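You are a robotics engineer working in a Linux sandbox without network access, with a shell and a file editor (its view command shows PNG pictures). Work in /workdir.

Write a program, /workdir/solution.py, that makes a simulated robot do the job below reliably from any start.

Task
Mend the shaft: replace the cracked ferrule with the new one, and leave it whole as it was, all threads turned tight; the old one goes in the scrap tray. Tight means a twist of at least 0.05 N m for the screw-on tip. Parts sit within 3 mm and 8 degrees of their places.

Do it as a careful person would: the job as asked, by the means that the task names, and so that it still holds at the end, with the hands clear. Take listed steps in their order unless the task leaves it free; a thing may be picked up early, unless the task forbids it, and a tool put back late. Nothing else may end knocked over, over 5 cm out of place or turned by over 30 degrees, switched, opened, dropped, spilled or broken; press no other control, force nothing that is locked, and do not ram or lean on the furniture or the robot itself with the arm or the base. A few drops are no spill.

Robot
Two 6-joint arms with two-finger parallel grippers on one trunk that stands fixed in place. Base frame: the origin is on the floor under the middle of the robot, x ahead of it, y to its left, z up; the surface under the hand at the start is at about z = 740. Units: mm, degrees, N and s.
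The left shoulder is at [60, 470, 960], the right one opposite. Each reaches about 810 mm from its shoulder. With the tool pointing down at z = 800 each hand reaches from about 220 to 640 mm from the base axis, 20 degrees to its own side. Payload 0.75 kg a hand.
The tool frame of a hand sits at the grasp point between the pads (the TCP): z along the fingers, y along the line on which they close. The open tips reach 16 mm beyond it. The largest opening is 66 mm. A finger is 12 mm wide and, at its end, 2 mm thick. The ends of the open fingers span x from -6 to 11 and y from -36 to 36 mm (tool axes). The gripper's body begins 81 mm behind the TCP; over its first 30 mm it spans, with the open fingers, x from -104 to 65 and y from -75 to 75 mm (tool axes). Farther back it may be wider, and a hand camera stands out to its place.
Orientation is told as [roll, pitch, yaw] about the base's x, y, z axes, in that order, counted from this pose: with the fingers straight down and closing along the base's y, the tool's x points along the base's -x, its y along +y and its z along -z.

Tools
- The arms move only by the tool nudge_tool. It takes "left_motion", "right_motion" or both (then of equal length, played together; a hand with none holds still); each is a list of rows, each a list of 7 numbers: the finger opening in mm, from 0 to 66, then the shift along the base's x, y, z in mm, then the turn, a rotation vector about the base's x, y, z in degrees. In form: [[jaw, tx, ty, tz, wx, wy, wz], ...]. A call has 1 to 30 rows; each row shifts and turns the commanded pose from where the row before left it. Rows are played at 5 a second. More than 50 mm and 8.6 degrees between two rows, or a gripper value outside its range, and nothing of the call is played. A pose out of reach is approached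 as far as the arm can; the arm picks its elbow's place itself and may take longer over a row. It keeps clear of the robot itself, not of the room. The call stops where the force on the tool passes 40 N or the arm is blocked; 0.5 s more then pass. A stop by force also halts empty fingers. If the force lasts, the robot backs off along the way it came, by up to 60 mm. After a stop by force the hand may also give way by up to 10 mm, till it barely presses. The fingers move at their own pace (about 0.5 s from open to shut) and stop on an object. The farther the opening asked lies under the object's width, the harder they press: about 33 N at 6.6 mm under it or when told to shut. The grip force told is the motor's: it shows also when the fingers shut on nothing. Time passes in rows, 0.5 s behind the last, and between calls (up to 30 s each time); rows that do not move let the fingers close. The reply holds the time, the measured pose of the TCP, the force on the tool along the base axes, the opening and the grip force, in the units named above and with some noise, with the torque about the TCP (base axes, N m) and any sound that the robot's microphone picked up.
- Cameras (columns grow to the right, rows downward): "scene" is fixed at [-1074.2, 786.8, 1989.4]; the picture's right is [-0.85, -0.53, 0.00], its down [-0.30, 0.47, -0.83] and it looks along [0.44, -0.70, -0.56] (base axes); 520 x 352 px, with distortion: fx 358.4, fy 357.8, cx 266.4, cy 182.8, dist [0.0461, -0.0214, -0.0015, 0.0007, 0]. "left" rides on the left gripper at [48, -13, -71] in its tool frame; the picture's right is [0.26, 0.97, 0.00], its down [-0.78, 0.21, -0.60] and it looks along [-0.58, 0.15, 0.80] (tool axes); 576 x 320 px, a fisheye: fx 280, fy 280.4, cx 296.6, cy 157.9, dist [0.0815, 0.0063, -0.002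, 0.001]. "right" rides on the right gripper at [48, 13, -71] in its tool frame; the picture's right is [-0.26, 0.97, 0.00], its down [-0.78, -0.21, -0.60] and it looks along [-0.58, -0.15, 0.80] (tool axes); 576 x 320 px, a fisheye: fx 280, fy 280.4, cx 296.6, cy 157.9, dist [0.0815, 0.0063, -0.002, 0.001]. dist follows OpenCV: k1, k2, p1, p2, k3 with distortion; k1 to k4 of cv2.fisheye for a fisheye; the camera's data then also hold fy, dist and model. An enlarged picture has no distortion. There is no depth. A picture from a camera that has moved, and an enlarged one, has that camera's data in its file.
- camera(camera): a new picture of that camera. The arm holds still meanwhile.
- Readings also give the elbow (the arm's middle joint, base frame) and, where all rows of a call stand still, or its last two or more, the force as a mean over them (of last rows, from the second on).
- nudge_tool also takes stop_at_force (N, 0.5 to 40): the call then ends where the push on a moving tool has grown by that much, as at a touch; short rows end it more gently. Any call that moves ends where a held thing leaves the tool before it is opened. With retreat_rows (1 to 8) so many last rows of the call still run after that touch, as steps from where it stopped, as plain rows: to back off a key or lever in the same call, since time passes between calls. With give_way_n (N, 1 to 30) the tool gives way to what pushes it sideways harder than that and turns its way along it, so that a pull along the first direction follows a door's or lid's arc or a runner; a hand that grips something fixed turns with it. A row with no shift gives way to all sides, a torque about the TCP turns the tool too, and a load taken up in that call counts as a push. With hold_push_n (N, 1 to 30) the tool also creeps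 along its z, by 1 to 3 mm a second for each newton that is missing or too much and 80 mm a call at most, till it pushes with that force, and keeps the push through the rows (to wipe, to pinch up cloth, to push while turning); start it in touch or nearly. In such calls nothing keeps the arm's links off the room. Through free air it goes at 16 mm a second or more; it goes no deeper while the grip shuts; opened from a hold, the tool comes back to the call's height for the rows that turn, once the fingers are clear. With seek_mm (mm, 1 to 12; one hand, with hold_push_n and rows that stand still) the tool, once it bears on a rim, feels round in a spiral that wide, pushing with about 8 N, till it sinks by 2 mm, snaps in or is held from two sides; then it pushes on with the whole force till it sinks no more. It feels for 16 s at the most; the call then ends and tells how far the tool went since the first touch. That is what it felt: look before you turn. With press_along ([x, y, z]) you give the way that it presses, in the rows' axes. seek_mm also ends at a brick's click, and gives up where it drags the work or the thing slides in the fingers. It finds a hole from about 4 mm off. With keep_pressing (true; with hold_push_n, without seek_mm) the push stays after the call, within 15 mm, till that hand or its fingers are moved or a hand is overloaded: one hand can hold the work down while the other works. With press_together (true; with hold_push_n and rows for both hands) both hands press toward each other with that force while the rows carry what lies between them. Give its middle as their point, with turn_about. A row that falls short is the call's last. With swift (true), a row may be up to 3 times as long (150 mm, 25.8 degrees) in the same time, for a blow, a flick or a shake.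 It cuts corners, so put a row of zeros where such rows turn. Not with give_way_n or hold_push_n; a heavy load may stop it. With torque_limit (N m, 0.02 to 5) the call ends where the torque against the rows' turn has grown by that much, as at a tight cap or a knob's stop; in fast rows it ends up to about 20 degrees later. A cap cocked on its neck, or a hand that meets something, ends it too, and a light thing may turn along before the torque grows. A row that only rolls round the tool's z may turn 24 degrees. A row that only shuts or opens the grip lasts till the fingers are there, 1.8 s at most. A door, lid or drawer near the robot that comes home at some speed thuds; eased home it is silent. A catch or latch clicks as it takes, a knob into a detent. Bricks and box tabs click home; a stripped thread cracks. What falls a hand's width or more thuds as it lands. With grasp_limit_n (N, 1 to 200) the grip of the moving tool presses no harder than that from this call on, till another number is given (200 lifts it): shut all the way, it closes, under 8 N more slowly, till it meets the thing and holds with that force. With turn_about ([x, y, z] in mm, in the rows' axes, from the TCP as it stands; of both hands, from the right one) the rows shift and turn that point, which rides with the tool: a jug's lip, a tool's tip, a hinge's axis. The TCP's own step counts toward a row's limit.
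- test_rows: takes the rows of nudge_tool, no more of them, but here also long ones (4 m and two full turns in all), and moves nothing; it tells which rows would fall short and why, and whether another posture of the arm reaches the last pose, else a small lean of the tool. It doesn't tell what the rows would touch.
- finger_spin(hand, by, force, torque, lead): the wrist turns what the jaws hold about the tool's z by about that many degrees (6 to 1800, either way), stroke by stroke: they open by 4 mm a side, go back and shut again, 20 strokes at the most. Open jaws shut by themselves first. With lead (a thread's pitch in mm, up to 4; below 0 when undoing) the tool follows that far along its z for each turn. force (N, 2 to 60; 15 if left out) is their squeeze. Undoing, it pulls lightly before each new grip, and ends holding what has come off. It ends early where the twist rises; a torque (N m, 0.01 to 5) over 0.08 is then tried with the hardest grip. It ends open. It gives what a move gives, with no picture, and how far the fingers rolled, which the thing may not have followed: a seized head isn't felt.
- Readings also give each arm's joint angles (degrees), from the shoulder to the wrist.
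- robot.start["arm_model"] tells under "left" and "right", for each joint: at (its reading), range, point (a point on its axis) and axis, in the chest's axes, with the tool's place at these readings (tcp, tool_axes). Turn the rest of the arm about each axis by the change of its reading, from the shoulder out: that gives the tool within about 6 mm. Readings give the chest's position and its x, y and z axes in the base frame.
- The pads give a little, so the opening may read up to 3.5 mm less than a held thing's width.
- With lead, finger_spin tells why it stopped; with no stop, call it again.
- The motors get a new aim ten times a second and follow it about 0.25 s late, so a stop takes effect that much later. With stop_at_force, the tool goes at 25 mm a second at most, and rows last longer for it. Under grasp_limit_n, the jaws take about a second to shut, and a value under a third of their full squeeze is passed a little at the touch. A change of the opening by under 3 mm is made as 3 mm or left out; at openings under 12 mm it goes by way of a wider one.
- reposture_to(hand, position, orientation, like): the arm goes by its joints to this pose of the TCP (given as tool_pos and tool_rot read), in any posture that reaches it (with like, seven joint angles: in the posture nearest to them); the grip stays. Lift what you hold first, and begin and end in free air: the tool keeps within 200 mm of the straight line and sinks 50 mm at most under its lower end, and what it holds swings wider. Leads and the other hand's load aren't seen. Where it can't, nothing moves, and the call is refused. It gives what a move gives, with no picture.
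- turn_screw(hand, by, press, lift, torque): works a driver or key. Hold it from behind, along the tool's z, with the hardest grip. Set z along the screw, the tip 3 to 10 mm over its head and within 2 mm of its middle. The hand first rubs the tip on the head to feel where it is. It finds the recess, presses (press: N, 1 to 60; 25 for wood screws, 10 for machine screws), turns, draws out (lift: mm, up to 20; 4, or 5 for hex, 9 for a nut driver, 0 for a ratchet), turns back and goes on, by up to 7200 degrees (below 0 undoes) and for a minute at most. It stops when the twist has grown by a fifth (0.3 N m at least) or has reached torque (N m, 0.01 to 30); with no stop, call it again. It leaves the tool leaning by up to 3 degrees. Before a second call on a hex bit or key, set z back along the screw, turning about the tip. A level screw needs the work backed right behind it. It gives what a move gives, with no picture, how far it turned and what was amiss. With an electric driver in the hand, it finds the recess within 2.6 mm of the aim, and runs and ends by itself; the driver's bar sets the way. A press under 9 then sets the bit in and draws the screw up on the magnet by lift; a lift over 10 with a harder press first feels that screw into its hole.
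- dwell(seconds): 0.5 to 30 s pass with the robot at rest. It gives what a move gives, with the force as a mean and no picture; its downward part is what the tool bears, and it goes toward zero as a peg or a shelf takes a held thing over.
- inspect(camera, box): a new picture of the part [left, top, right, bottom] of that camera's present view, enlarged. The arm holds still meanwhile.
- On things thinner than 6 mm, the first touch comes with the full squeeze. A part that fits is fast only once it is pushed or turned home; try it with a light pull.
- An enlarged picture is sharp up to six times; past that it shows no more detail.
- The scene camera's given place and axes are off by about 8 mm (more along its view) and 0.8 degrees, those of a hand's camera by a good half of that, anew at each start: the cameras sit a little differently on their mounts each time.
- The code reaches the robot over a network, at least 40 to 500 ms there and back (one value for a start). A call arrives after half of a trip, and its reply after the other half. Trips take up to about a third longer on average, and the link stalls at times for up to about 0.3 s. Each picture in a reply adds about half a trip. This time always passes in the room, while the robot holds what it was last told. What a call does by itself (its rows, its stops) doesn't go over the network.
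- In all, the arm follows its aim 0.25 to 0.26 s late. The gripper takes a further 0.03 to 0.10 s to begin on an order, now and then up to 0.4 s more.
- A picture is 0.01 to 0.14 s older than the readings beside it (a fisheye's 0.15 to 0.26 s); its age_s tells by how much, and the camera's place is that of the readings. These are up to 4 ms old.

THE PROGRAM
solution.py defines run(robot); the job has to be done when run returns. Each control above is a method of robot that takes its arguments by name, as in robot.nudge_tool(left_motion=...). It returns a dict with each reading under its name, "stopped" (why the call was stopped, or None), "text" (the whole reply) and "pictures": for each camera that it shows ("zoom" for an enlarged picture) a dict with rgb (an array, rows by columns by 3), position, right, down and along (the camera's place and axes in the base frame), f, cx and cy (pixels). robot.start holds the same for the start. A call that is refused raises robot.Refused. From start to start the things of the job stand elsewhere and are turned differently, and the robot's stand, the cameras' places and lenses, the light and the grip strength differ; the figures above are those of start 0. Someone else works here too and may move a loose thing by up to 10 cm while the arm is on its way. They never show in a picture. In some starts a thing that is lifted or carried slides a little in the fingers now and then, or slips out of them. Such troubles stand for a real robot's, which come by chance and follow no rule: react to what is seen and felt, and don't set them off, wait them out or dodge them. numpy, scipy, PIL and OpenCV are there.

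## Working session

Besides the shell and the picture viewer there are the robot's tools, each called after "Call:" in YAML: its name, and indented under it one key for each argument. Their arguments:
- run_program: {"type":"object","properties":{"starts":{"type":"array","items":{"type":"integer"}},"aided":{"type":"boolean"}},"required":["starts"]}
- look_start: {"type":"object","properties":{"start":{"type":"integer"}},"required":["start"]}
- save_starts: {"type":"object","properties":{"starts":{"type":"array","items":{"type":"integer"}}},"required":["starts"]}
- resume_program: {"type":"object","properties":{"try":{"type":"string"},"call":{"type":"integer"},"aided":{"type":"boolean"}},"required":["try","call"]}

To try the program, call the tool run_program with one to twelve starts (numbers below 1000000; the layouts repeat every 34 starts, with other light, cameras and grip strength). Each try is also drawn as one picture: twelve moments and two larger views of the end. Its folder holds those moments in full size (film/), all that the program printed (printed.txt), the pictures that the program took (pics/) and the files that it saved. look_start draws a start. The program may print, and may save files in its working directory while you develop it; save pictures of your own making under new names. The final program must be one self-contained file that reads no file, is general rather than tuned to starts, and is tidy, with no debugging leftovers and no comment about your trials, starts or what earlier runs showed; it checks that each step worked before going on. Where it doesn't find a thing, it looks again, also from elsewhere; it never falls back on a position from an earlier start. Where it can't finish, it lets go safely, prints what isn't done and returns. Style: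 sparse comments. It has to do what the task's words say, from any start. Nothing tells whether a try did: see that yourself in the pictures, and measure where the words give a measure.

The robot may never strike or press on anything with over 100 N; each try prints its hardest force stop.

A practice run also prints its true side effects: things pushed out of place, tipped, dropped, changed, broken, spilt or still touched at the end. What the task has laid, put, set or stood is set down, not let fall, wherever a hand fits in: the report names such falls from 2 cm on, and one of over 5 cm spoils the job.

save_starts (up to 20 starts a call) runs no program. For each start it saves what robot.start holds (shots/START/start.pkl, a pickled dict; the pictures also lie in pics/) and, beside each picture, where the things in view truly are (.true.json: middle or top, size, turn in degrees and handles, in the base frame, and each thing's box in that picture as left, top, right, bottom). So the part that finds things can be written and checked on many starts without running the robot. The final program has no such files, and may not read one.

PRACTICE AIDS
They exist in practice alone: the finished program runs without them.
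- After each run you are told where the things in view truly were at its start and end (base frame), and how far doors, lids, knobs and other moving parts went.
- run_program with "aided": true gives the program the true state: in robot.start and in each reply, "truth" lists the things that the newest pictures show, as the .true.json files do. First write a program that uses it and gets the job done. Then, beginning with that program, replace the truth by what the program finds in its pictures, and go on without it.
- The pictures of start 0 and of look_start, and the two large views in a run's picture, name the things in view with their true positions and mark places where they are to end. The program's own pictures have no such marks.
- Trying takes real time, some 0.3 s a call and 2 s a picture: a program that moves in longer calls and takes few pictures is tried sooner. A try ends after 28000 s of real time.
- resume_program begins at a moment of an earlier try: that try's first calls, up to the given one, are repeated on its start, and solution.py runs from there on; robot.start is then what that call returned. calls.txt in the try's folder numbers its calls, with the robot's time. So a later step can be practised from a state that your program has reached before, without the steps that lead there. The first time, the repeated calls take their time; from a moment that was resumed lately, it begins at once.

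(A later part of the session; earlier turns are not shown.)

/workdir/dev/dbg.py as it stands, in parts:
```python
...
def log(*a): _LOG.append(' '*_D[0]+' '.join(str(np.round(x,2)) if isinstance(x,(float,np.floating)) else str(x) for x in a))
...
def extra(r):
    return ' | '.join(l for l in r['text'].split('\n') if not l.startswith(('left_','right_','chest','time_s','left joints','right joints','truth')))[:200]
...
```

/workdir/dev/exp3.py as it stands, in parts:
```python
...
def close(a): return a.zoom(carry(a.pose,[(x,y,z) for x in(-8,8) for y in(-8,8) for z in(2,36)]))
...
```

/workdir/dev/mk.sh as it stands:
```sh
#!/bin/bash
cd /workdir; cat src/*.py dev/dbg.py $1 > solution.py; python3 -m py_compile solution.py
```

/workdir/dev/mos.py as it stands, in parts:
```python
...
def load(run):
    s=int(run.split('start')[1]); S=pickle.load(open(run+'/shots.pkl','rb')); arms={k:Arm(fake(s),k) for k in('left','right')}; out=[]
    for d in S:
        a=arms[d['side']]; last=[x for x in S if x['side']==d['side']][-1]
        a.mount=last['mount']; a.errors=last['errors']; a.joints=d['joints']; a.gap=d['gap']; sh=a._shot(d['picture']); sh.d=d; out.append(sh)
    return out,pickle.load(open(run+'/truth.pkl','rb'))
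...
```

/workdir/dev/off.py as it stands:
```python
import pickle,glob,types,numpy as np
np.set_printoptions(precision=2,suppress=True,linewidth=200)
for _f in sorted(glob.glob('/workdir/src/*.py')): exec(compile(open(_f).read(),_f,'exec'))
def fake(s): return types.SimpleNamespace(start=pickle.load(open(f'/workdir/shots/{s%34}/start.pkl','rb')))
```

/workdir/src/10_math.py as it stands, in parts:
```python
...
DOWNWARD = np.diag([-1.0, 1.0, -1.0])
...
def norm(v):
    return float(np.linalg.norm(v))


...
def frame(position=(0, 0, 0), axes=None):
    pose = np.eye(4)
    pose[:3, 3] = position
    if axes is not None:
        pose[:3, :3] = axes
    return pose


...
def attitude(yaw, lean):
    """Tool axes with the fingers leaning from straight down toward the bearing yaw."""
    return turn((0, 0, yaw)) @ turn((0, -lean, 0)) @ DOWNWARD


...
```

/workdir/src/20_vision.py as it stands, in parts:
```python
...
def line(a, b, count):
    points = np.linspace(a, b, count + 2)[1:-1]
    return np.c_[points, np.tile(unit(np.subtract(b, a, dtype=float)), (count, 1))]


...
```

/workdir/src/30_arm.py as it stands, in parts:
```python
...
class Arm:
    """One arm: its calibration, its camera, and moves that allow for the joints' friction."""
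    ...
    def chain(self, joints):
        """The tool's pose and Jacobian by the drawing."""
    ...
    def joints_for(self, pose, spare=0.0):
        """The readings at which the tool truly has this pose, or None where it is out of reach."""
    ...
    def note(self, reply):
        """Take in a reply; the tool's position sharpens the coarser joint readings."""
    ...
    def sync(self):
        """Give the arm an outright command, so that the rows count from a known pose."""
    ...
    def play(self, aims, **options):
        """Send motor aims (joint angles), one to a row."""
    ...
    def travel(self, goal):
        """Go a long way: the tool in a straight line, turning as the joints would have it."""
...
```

View /workdir/view/m.png

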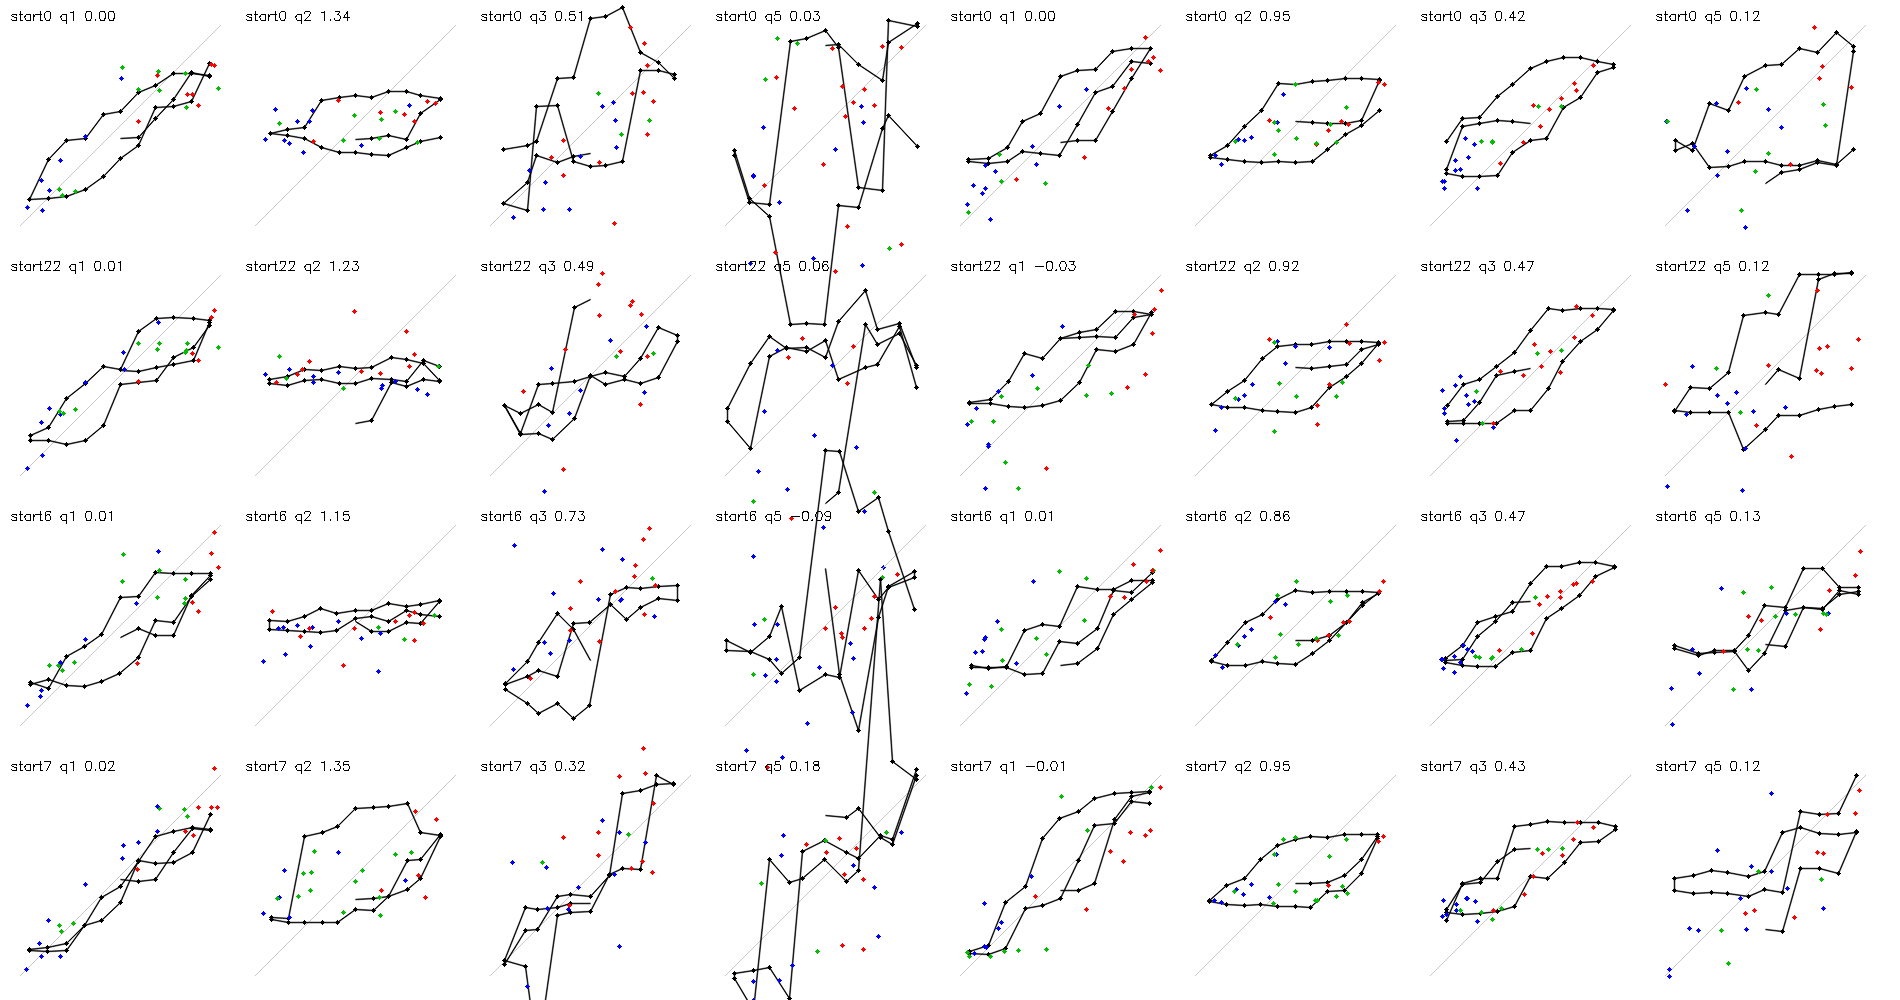

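```bash
cd /workdir; python3 - <<'EOF'
import sys; sys.path.insert(0,'dev')
from off import *
a=Arm(fake(0),'left')
runs=sorted(glob.glob('runs/024*')); D=[pickle.load(open(r+'/log.pkl','rb')) for r in runs]; n=len(D[0])//2
for h in range(2):
    A=np.array([[l[1] for l in L[h*n:(h+1)*n]] for L in D]); Q=np.array([[l[3] for l in L[h*n:(h+1)*n]] for L in D])
    E=Q-A; E-=E.mean(1,keepdims=True)
    print('total',E[:,28:].std((0,1)),'unshared',(E-E.mean(0))[:,28:].std((0,1))*(4/3)**.5)
    for j in (0,2,3,4,5):
        print('q',j+1); print((np.diff(A[0,27:,j])*100).astype(int)); print((E[:,28:,j]*100).astype(int)) if (j in(0,3) and h) or (j in (2,4) and not h) else None
EOF
```

```text
total [0.15 0.74 0.63 0.16 0.4  0.17] unshared [0.08 0.24 0.59 0.11 0.35 0.13]
q 1
[-44  31 -50 -12  75 -44 -47  55 -44   4   8  -6  68  -6   0 -14 -58  75  12 -29 -10 -47  85 -27]
q 3
[  36  100  -68  117  -48   21  -48   95  -37   46  -53   44  -64   18   48 -113   -9  116 -143   27   96 -121  139 -185]
[[  21  -66    9  -16   30   -3  -31  -96  -59  -57  -71    2    8  -30  -79  -92  -34   37  -55   14   80  -19  -30  -23]
 [  69   70   62   41  115   17   -9  -57  -11  -62  -13   10  125  178  -14  -28   68 -104 -103  -99   40  -14 -117 -137]
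 [   9  -35   17    6   25   12   77  -22   -6  -35   -6   54   91   49  -78    8   20  -60   41   53   20   98   47   46]
 [ -70   46   10  -51   14  -35   -3  -86 -145    9   16   64   58   97  -33  -19  -15  -57   84   90    0   72  103  128]]
q 4
[  0 -92  42 -17   0  50 -71  44  27   7 -13  23 -93  22  -7 -16  72 -37 -27  34  -5  -5  45 -27]
q 5
[-68  47 -60  34 -35  45   4 -10 -34  68  -5 -69  57   9 -42 -10  42 -13 -29  43 -24  -9  24 -38]
[[ -14  -13   11  -17   11   -4   -2   35   30    1   46  -30    0   11   55   68   -7  -16   49  -16  -59   24   11   54]
 [ -36  -81  -26  -73  -53  -13    1    2   13   28   32  -12  -86 -123   30   37  -50   47   87   37  -23   28   64  126]
 [  -4  -10   35  -18   10  -12  -31   -2   32  -11   -5  -23  -21  -20   70   23  -21    3    6  -57  -40  -45  -15    4]
 [  42  -29   29   12  -15   -7    0   18   84  -15   -7  -25  -19  -55   26   33   -7   12  -28  -54  -33  -27  -42  -58]]
q 6
[-53  12 -14  57   0  -5  -6  -9   5 -32 -18  19  43 -69  10   9   1 -24  56 -29  -8  20  33 -78]
total [0.19 0.58 0.33 0.18 0.23 0.25] unshared [0.11 0.16 0.18 0.17 0.18 0.22]
q 1
[-45  47 -78  44 -42  18  35  25 -64 -23  73 -78  -3  11 -10  89 -82  16  14 -22  61 -69  79 -29]
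[[  9 -12   8 -28  15  -8 -16 -22   3  17  -7  12   6 -12   1 -12   4  -5 -22   1 -14   5   1   4]
 [ 23 -13  23 -22  19   5 -33  -7  14   2  -6  25  22  10  21 -24 -18 -35 -39 -15 -39   0 -41  -8]
 [ 27 -19  33  -9  27   5 -10 -12  35  30  -6  28  13   3  15 -18  25   3  -7  11 -18  31 -20  10]
 [ 38  -1   4 -29   5   1 -13  -6  13  23 -13   3   7  -5   4 -22   2 -16 -30  -9 -24   0 -22   8]]
q 3
[  66    0  -15   73   62 -192   50  165 -213  137   11  -15   33 -136   11  124 -151  170 -152   79  -97   64  -56  -24]
q 4
[-17   6   0 -53   5  12  41 -29 -16  -5  -9  49 -21  14 -17  32 -25   5 -26  50   6  -7 -76  68]
[[ 36  21  21  44   9  14 -23   2  12  15  -5 -13   7  -6  12 -21  25   0  35 -14 -21   5 -16  15]
 [ 11   2   2  15  -9 -22  25 -23  21  29  -1 -20  10 -23  -5  -8  47  21  18  10  20  20  24  26]
 [-11   0 -19  13 -19  25 -15   5 -26 -24 -21 -22  -1  -4   3  -7   5  -1   6 -24 -21 -12  13 -26]
 [-10  -6  -6  26  13 -23 -13   7   1   8 -11   0 -20   4   3  -7   8  12  19 -10   1  -8  25 -22]]
q 5
[-42 -40  26   1  22  32 -95  79 -43  42  -2 -25 -36  11  18  48 -67  32 -56  29  43 -33   4  32]
q 6
[-82  61  22  -2 -56  -9   1  32 -14  12 -35  35  35 -81  81 -95  25 -23   5  -8  33 -26   1  82]
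```

```bash
cd /workdir && cat > dev/exp7.py <<'EOF'
def run(robot):
    a=Arm(robot,'left'); a.sync(); L=[]; rng=np.random.default_rng(1)
    b=Arm(robot,'right'); b.sync(); b.travel(frame((280,-420,1060),DOWNWARD))
    def rep(aim):
        pose=a.chain(aim)[0]; ang=Rotation.from_matrix(pose[:3,:3]@DOWNWARD).as_euler("xyz",degrees=True)
        a.note(robot.reposture_to(hand='left',position=pose[:3,3].tolist(),orientation=ang.tolist(),like=np.insert(aim,2,0).tolist())); a.command=pose
    a.travel(frame((410,0,925),attitude(-100,6))); base=a.joints-a.sag; a.play([base]); z=np.round(a.command[:3,2]*3,2)
    out=open('out.txt','w')
    for name,rows in (('zero',[[0]*6]*2),('tiny',[[0,0,.1,0,0,0],[0,0,-.1,0,0,0]]),('3mm',[[0,0,3,0,0,0],[0,0,-3,0,0,0]]),('roll',[[0,0,0,*z],[0,0,0,*-z]])):
        Q=[]
        for k in range(10):
            a.note(robot.nudge_tool(left_motion=[[66]+[float(v) for v in r] for r in rows])); Q.append(a.joints-base)
        print(name,'\n',(np.array(Q).T*100).astype(int),file=out)
    for goal in (frame((410,0,925),attitude(-100,6)),frame((330,100,925),attitude(-50,20))):
        a.travel(goal); base=a.joints-a.sag; ramp=np.r_[np.arange(0,1.6,.3),np.arange(1.5,-1.6,-.3),np.arange(-1.5,1.6,.3)]; t=a.reply['time_s']
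        for r in ramp:
            aim=base+r*np.array([.3,.8,-.8,.3,.3,.3]); rep(aim); L.append(('ramp',a.joints_for(a.command),aim,a.joints,a.force,a.reply['left_joint angles']))
        print((a.reply['time_s']-t)/len(ramp),extra(a.reply),file=out)
        for k in range(12):
            aim=base+rng.uniform(-1,1,6)*np.array([.5,1.3,1.3,.5,.5,.5]); rep(aim); L.append(('rand',a.joints_for(a.command),aim,a.joints,a.force,a.reply['left_joint angles']))
    _pk.dump(L,open('log.pkl','wb')); out.close()
EOF
cat > dev/loops.py <<'EOF'
import pickle,glob,numpy as np,cv2,sys
runs=sorted(glob.glob(sys.argv[1])); im=np.full((len(runs)*250,1900,3),255,np.uint8)
for i,r in enumerate(runs):
    L=pickle.load(open(r+'/log.pkl','rb')); n=len(L)//2
    for h in range(2):
        S=L[h*n:(h+1)*n]; A=np.array([l[1] if l[1] is not None else l[2] for l in S]); Q=np.array([l[3] for l in S])
        for c,j in enumerate((0,1,2,4)):
            k=(200,70,70,200)[c]; o=np.array([120+235*(c+4*h),125+250*i]); P=o+np.c_[A[:,j]-A[0,j],-(Q[:,j]-Q[:,j].mean())]*k
            cv2.line(im,tuple(o+(-100,100)),tuple(o+(100,-100)),(200,200,200))
            cv2.polylines(im,[P[:28].astype(np.int32)],False,(0,0,0),1,16)
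            for t in range(1,n): cv2.circle(im,tuple(P[t].astype(int)),2,(0,0,0) if t<28 else (0,0,255) if Q[t,j]-Q[t-1,j]>.05 else (255,0,0) if Q[t,j]-Q[t-1,j]<-.05 else (0,190,0),-1)
            cv2.putText(im,'%s q%d %.2f'%(r[9:],j+1,(Q-A)[:,j].mean()),tuple(o+(-110,-105)),0,.45,(0,0,0))
cv2.imwrite('view/m.png',im)
EOF
dev/mk.sh dev/exp7.py
```

```text
(no output)
```

Call:
run_program:
  starts: [7]
  aided: true

```text
start 7: the program ran to its end; ended at 118 s after 127 calls; force stops 0; side effects: none; picture: runs/025_start7/film.png
truly, at the start (base frame, mm): screw-on tip middle [428.0, 155.0, 854.0], turned -90.0 degrees; cracked ferrule middle [428.0, 155.0, 830.0], turned -90.0 degrees; scrap top [483.0, -3.0, 744.0], turned -108.0 degrees; scrap tray middle [483.0, -3.0, 752.0], turned -108.0 degrees; tip parts board middle [462.0, 321.0, 747.0], turned -77.0 degrees
truly, at the end (base frame, mm): new ferrule middle [489.0, 149.0, 750.0], turned 82.0 degrees; brass collar middle [428.0, 155.0, 844.0], turned -90.0 degrees; screw-on tip middle [428.0, 155.0, 854.0], turned -90.0 degrees; cracked ferrule middle [428.0, 155.0, 830.0], turned -90.0 degrees; scrap top [483.0, -3.0, 744.0], turned -108.0 degrees; scrap tray middle [483.0, -3.0, 752.0], turned -108.0 degrees; tip parts board middle [462.0, 321.0, 747.0], turned -77.0 degrees; ferrule leaflet middle [661.0, 262.0, 873.0], turned -90.0 degrees
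```

```bash
cd /workdir; cat runs/025*/out.txt; python3 dev/loops.py 'runs/025*'
```

```text
zero 
 [[  1   0   1   1   0   3   4   4   4   4]
 [148 147 142 140 140 139 139 135 135 134]
 [ 50  51  61  63  64  64  65  70  70  70]
 [ -5  -5  -5  -5  -5 -14 -14 -14 -14 -14]
 [-27 -26 -32 -34 -33 -33 -32 -35 -35 -35]
 [ 15  15  15  15  15  15  15  15  15  15]]
tiny 
 [[  4   3   4   4   4   5   5   5   5   5]
 [134 131 131 130 129 125 124 124 123 119]
 [ 70  73  74  74  74  79  80  80  83  90]
 [-14 -14 -14 -14 -14 -17 -17 -17 -17 -17]
 [-35 -35 -34 -34 -33 -37 -35 -34 -36 -38]
 [ 15  15  15  15  15  15  15  15  15  15]]
3mm 
 [[  8   8   6   6   6   5   5   6   5   6]
 [120 116 117 114 116 114 112 111 111 109]
 [ 43  52 112  80  81  82  83  80 121  54]
 [-16 -16 -17 -17 -17 -17 -17 -17 -17 -17]
 [ -5 -13 -34 -24 -25 -13 -15  -8 -48   7]
 [ 15  15  15  15  15  15  15  15  15  15]]
roll 
 [[  6   6   6   2   7   5   6   8   3   4]
 [110 117 119 118 118 118 116 117 114 112]
 [-10  -8   3  15  46  46  50  46 142 133]
 [ -7 -17  -7   1  -6   2   2   3  -4  -4]
 [ 39  34  44   8 -12 -12 -16 -11 -62 -60]
 [-34  -4 -44 -34 -34 -14 -24 -34 -44 -34]]
0.7749999999999998 
0.7750000000000001 
```

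View /workdir/view/m.png

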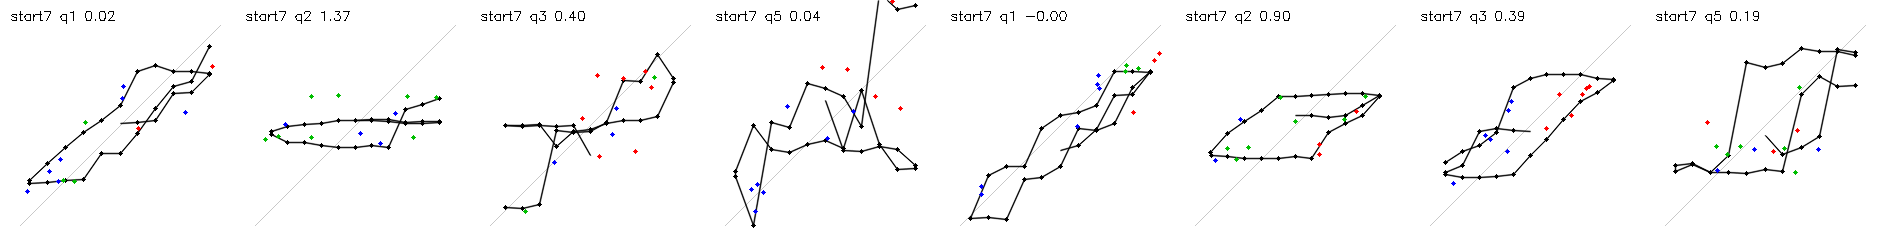

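```bash
cd /workdir; cat > dev/simarm.py <<'EOF'
import sys; sys.path.insert(0,'dev')
from off import *
a=Arm(fake(0),'left'); rng=np.random.default_rng(0)
def trial(q0,policy,gain,dead,under,tol,N=300):
    P,J=a.chain(q0); tip=P[:3,2]*16; Jt=J.copy(); Jt[:3]+=np.radians(np.cross(J[3:].T,tip)).T; Ji=np.linalg.inv(J)
    r=norm((P[:3,3]-100*P[:3,2]-a.shoulder)[:2])/500; F=np.array([.12,.75*r,.3,.08,.1,.15]); sig=np.array([.6]*3+[.15]*3); T=[]
    for _ in range(N):
        f=F*(1+.15*rng.normal(size=6)); sag=rng.normal(size=6)*[.03,.1,.08,.03,.03,.03]; nz=rng.normal(size=6)*sig
        q=np.linalg.solve(Jt,rng.normal(size=6)*[.8,.8,1.5,.2,.2,.2]+[0,0,2,0,0,0])
        for t in range(21):
            e=Jt@q
            if norm(e[:2])<tol[0] and abs(e[2])<tol[1] and norm(e[3:])<1.2: break
            d=-q
            if policy==1 and norm(e[:3])<4 and norm(e[3:])<.9:
                d=np.zeros(6); d[[0,2,4]]=np.linalg.solve(Jt[:3][:,[0,2,4]],-e[:3])
            if policy>=2:
                W=np.array([1/tol[0]]*2+[1/tol[1]]+[1.]*3); A=Jt*W[:,None]; best=None
                noise=np.sqrt((Ji**2)@sig**2*.8+(.15*F)**2)*np.linalg.norm(A,axis=0)
                for m in MASKS:
                    x=np.linalg.lstsq(A[:,m],-e*W,rcond=None)[0]; c=norm(A[:,m]@x+e*W)**2+.5*(noise[m]**2).sum()
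                    if best is None or c<best: best=c; d=np.zeros(6); d[m]=x
            aim=q+d-sag+under*F*np.tanh((d/dead)**3)
            nz=.6*nz+.8*sig*rng.normal(size=6); m=aim+Ji@nz; new=np.clip(q,m-f,m+f); sag+=gain*(new-q-d); q=new
        T.append(t)
    return '%4.1f/%2.0f%%'%(np.mean(T),100*np.mean(np.array(T)>8))
MASKS=[np.array(m+(0,),bool) for m in np.ndindex(2,2,2,2,2) if any(m)]
Qs=[a.joints_for(frame(p,attitude(-50,l))) for p,l in(((428,5,866),6),((378,5,866),0),((428,105,866),0),((428,105,866),20))]
print([round(q[2]) for q in Qs])
for pol,g,dead,u in [(0,.4,.03,1),(0,.15,.03,1),(0,.15,.07,1),(0,.4,.07,.8),(1,.4,.03,1),(1,.15,.03,1),(1,.4,.06,1),(1,.4,.06,.6),(1,.6,.06,.6),(1,.4,.04,.3),(2,.4,.02,1),(2,.4,.02,.7)]:
    print(pol,g,dead,u,[trial(q,pol,g,dead,u,(.6,.7),150 if pol==2 else 400) for q in Qs])
EOF
python3 dev/simarm.py
```

```text
[44, 49, 70, 92]
0 0.4 0.03 1 [' 5.7/23%', ' 5.3/19%', ' 4.6/15%', ' 4.5/11%']
0 0.15 0.03 1 [' 6.2/25%', ' 6.2/25%', ' 4.8/15%', ' 4.4/12%']
0 0.15 0.07 1 [' 6.3/25%', ' 6.1/25%', ' 4.8/14%', ' 4.5/ 9%']
0 0.4 0.07 0.8 [' 6.7/28%', ' 6.5/26%', ' 4.9/16%', ' 4.2/ 8%']
1 0.4 0.03 1 [' 6.2/26%', ' 5.5/22%', ' 3.7/ 7%', ' 3.3/ 3%']
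1 0.15 0.03 1 [' 6.5/26%', ' 5.9/21%', ' 4.2/11%', ' 3.4/ 3%']
1 0.4 0.06 1 [' 6.4/26%', ' 5.3/21%', ' 3.7/ 9%', ' 3.3/ 4%']
1 0.4 0.06 0.6 [' 7.1/31%', ' 6.3/26%', ' 4.5/14%', ' 3.7/ 7%']
1 0.6 0.06 0.6 [' 6.6/28%', ' 5.8/23%', ' 4.2/12%', ' 3.6/ 6%']
1 0.4 0.04 0.3 [' 8.1/40%', ' 7.7/36%', ' 5.4/19%', ' 5.0/15%']
2 0.4 0.02 1 [' 8.9/45%', ' 8.5/43%', ' 6.9/32%', ' 5.5/21%']
2 0.4 0.02 0.7 [' 9.7/47%', ' 7.6/36%', ' 7.7/33%', ' 5.7/20%']
```

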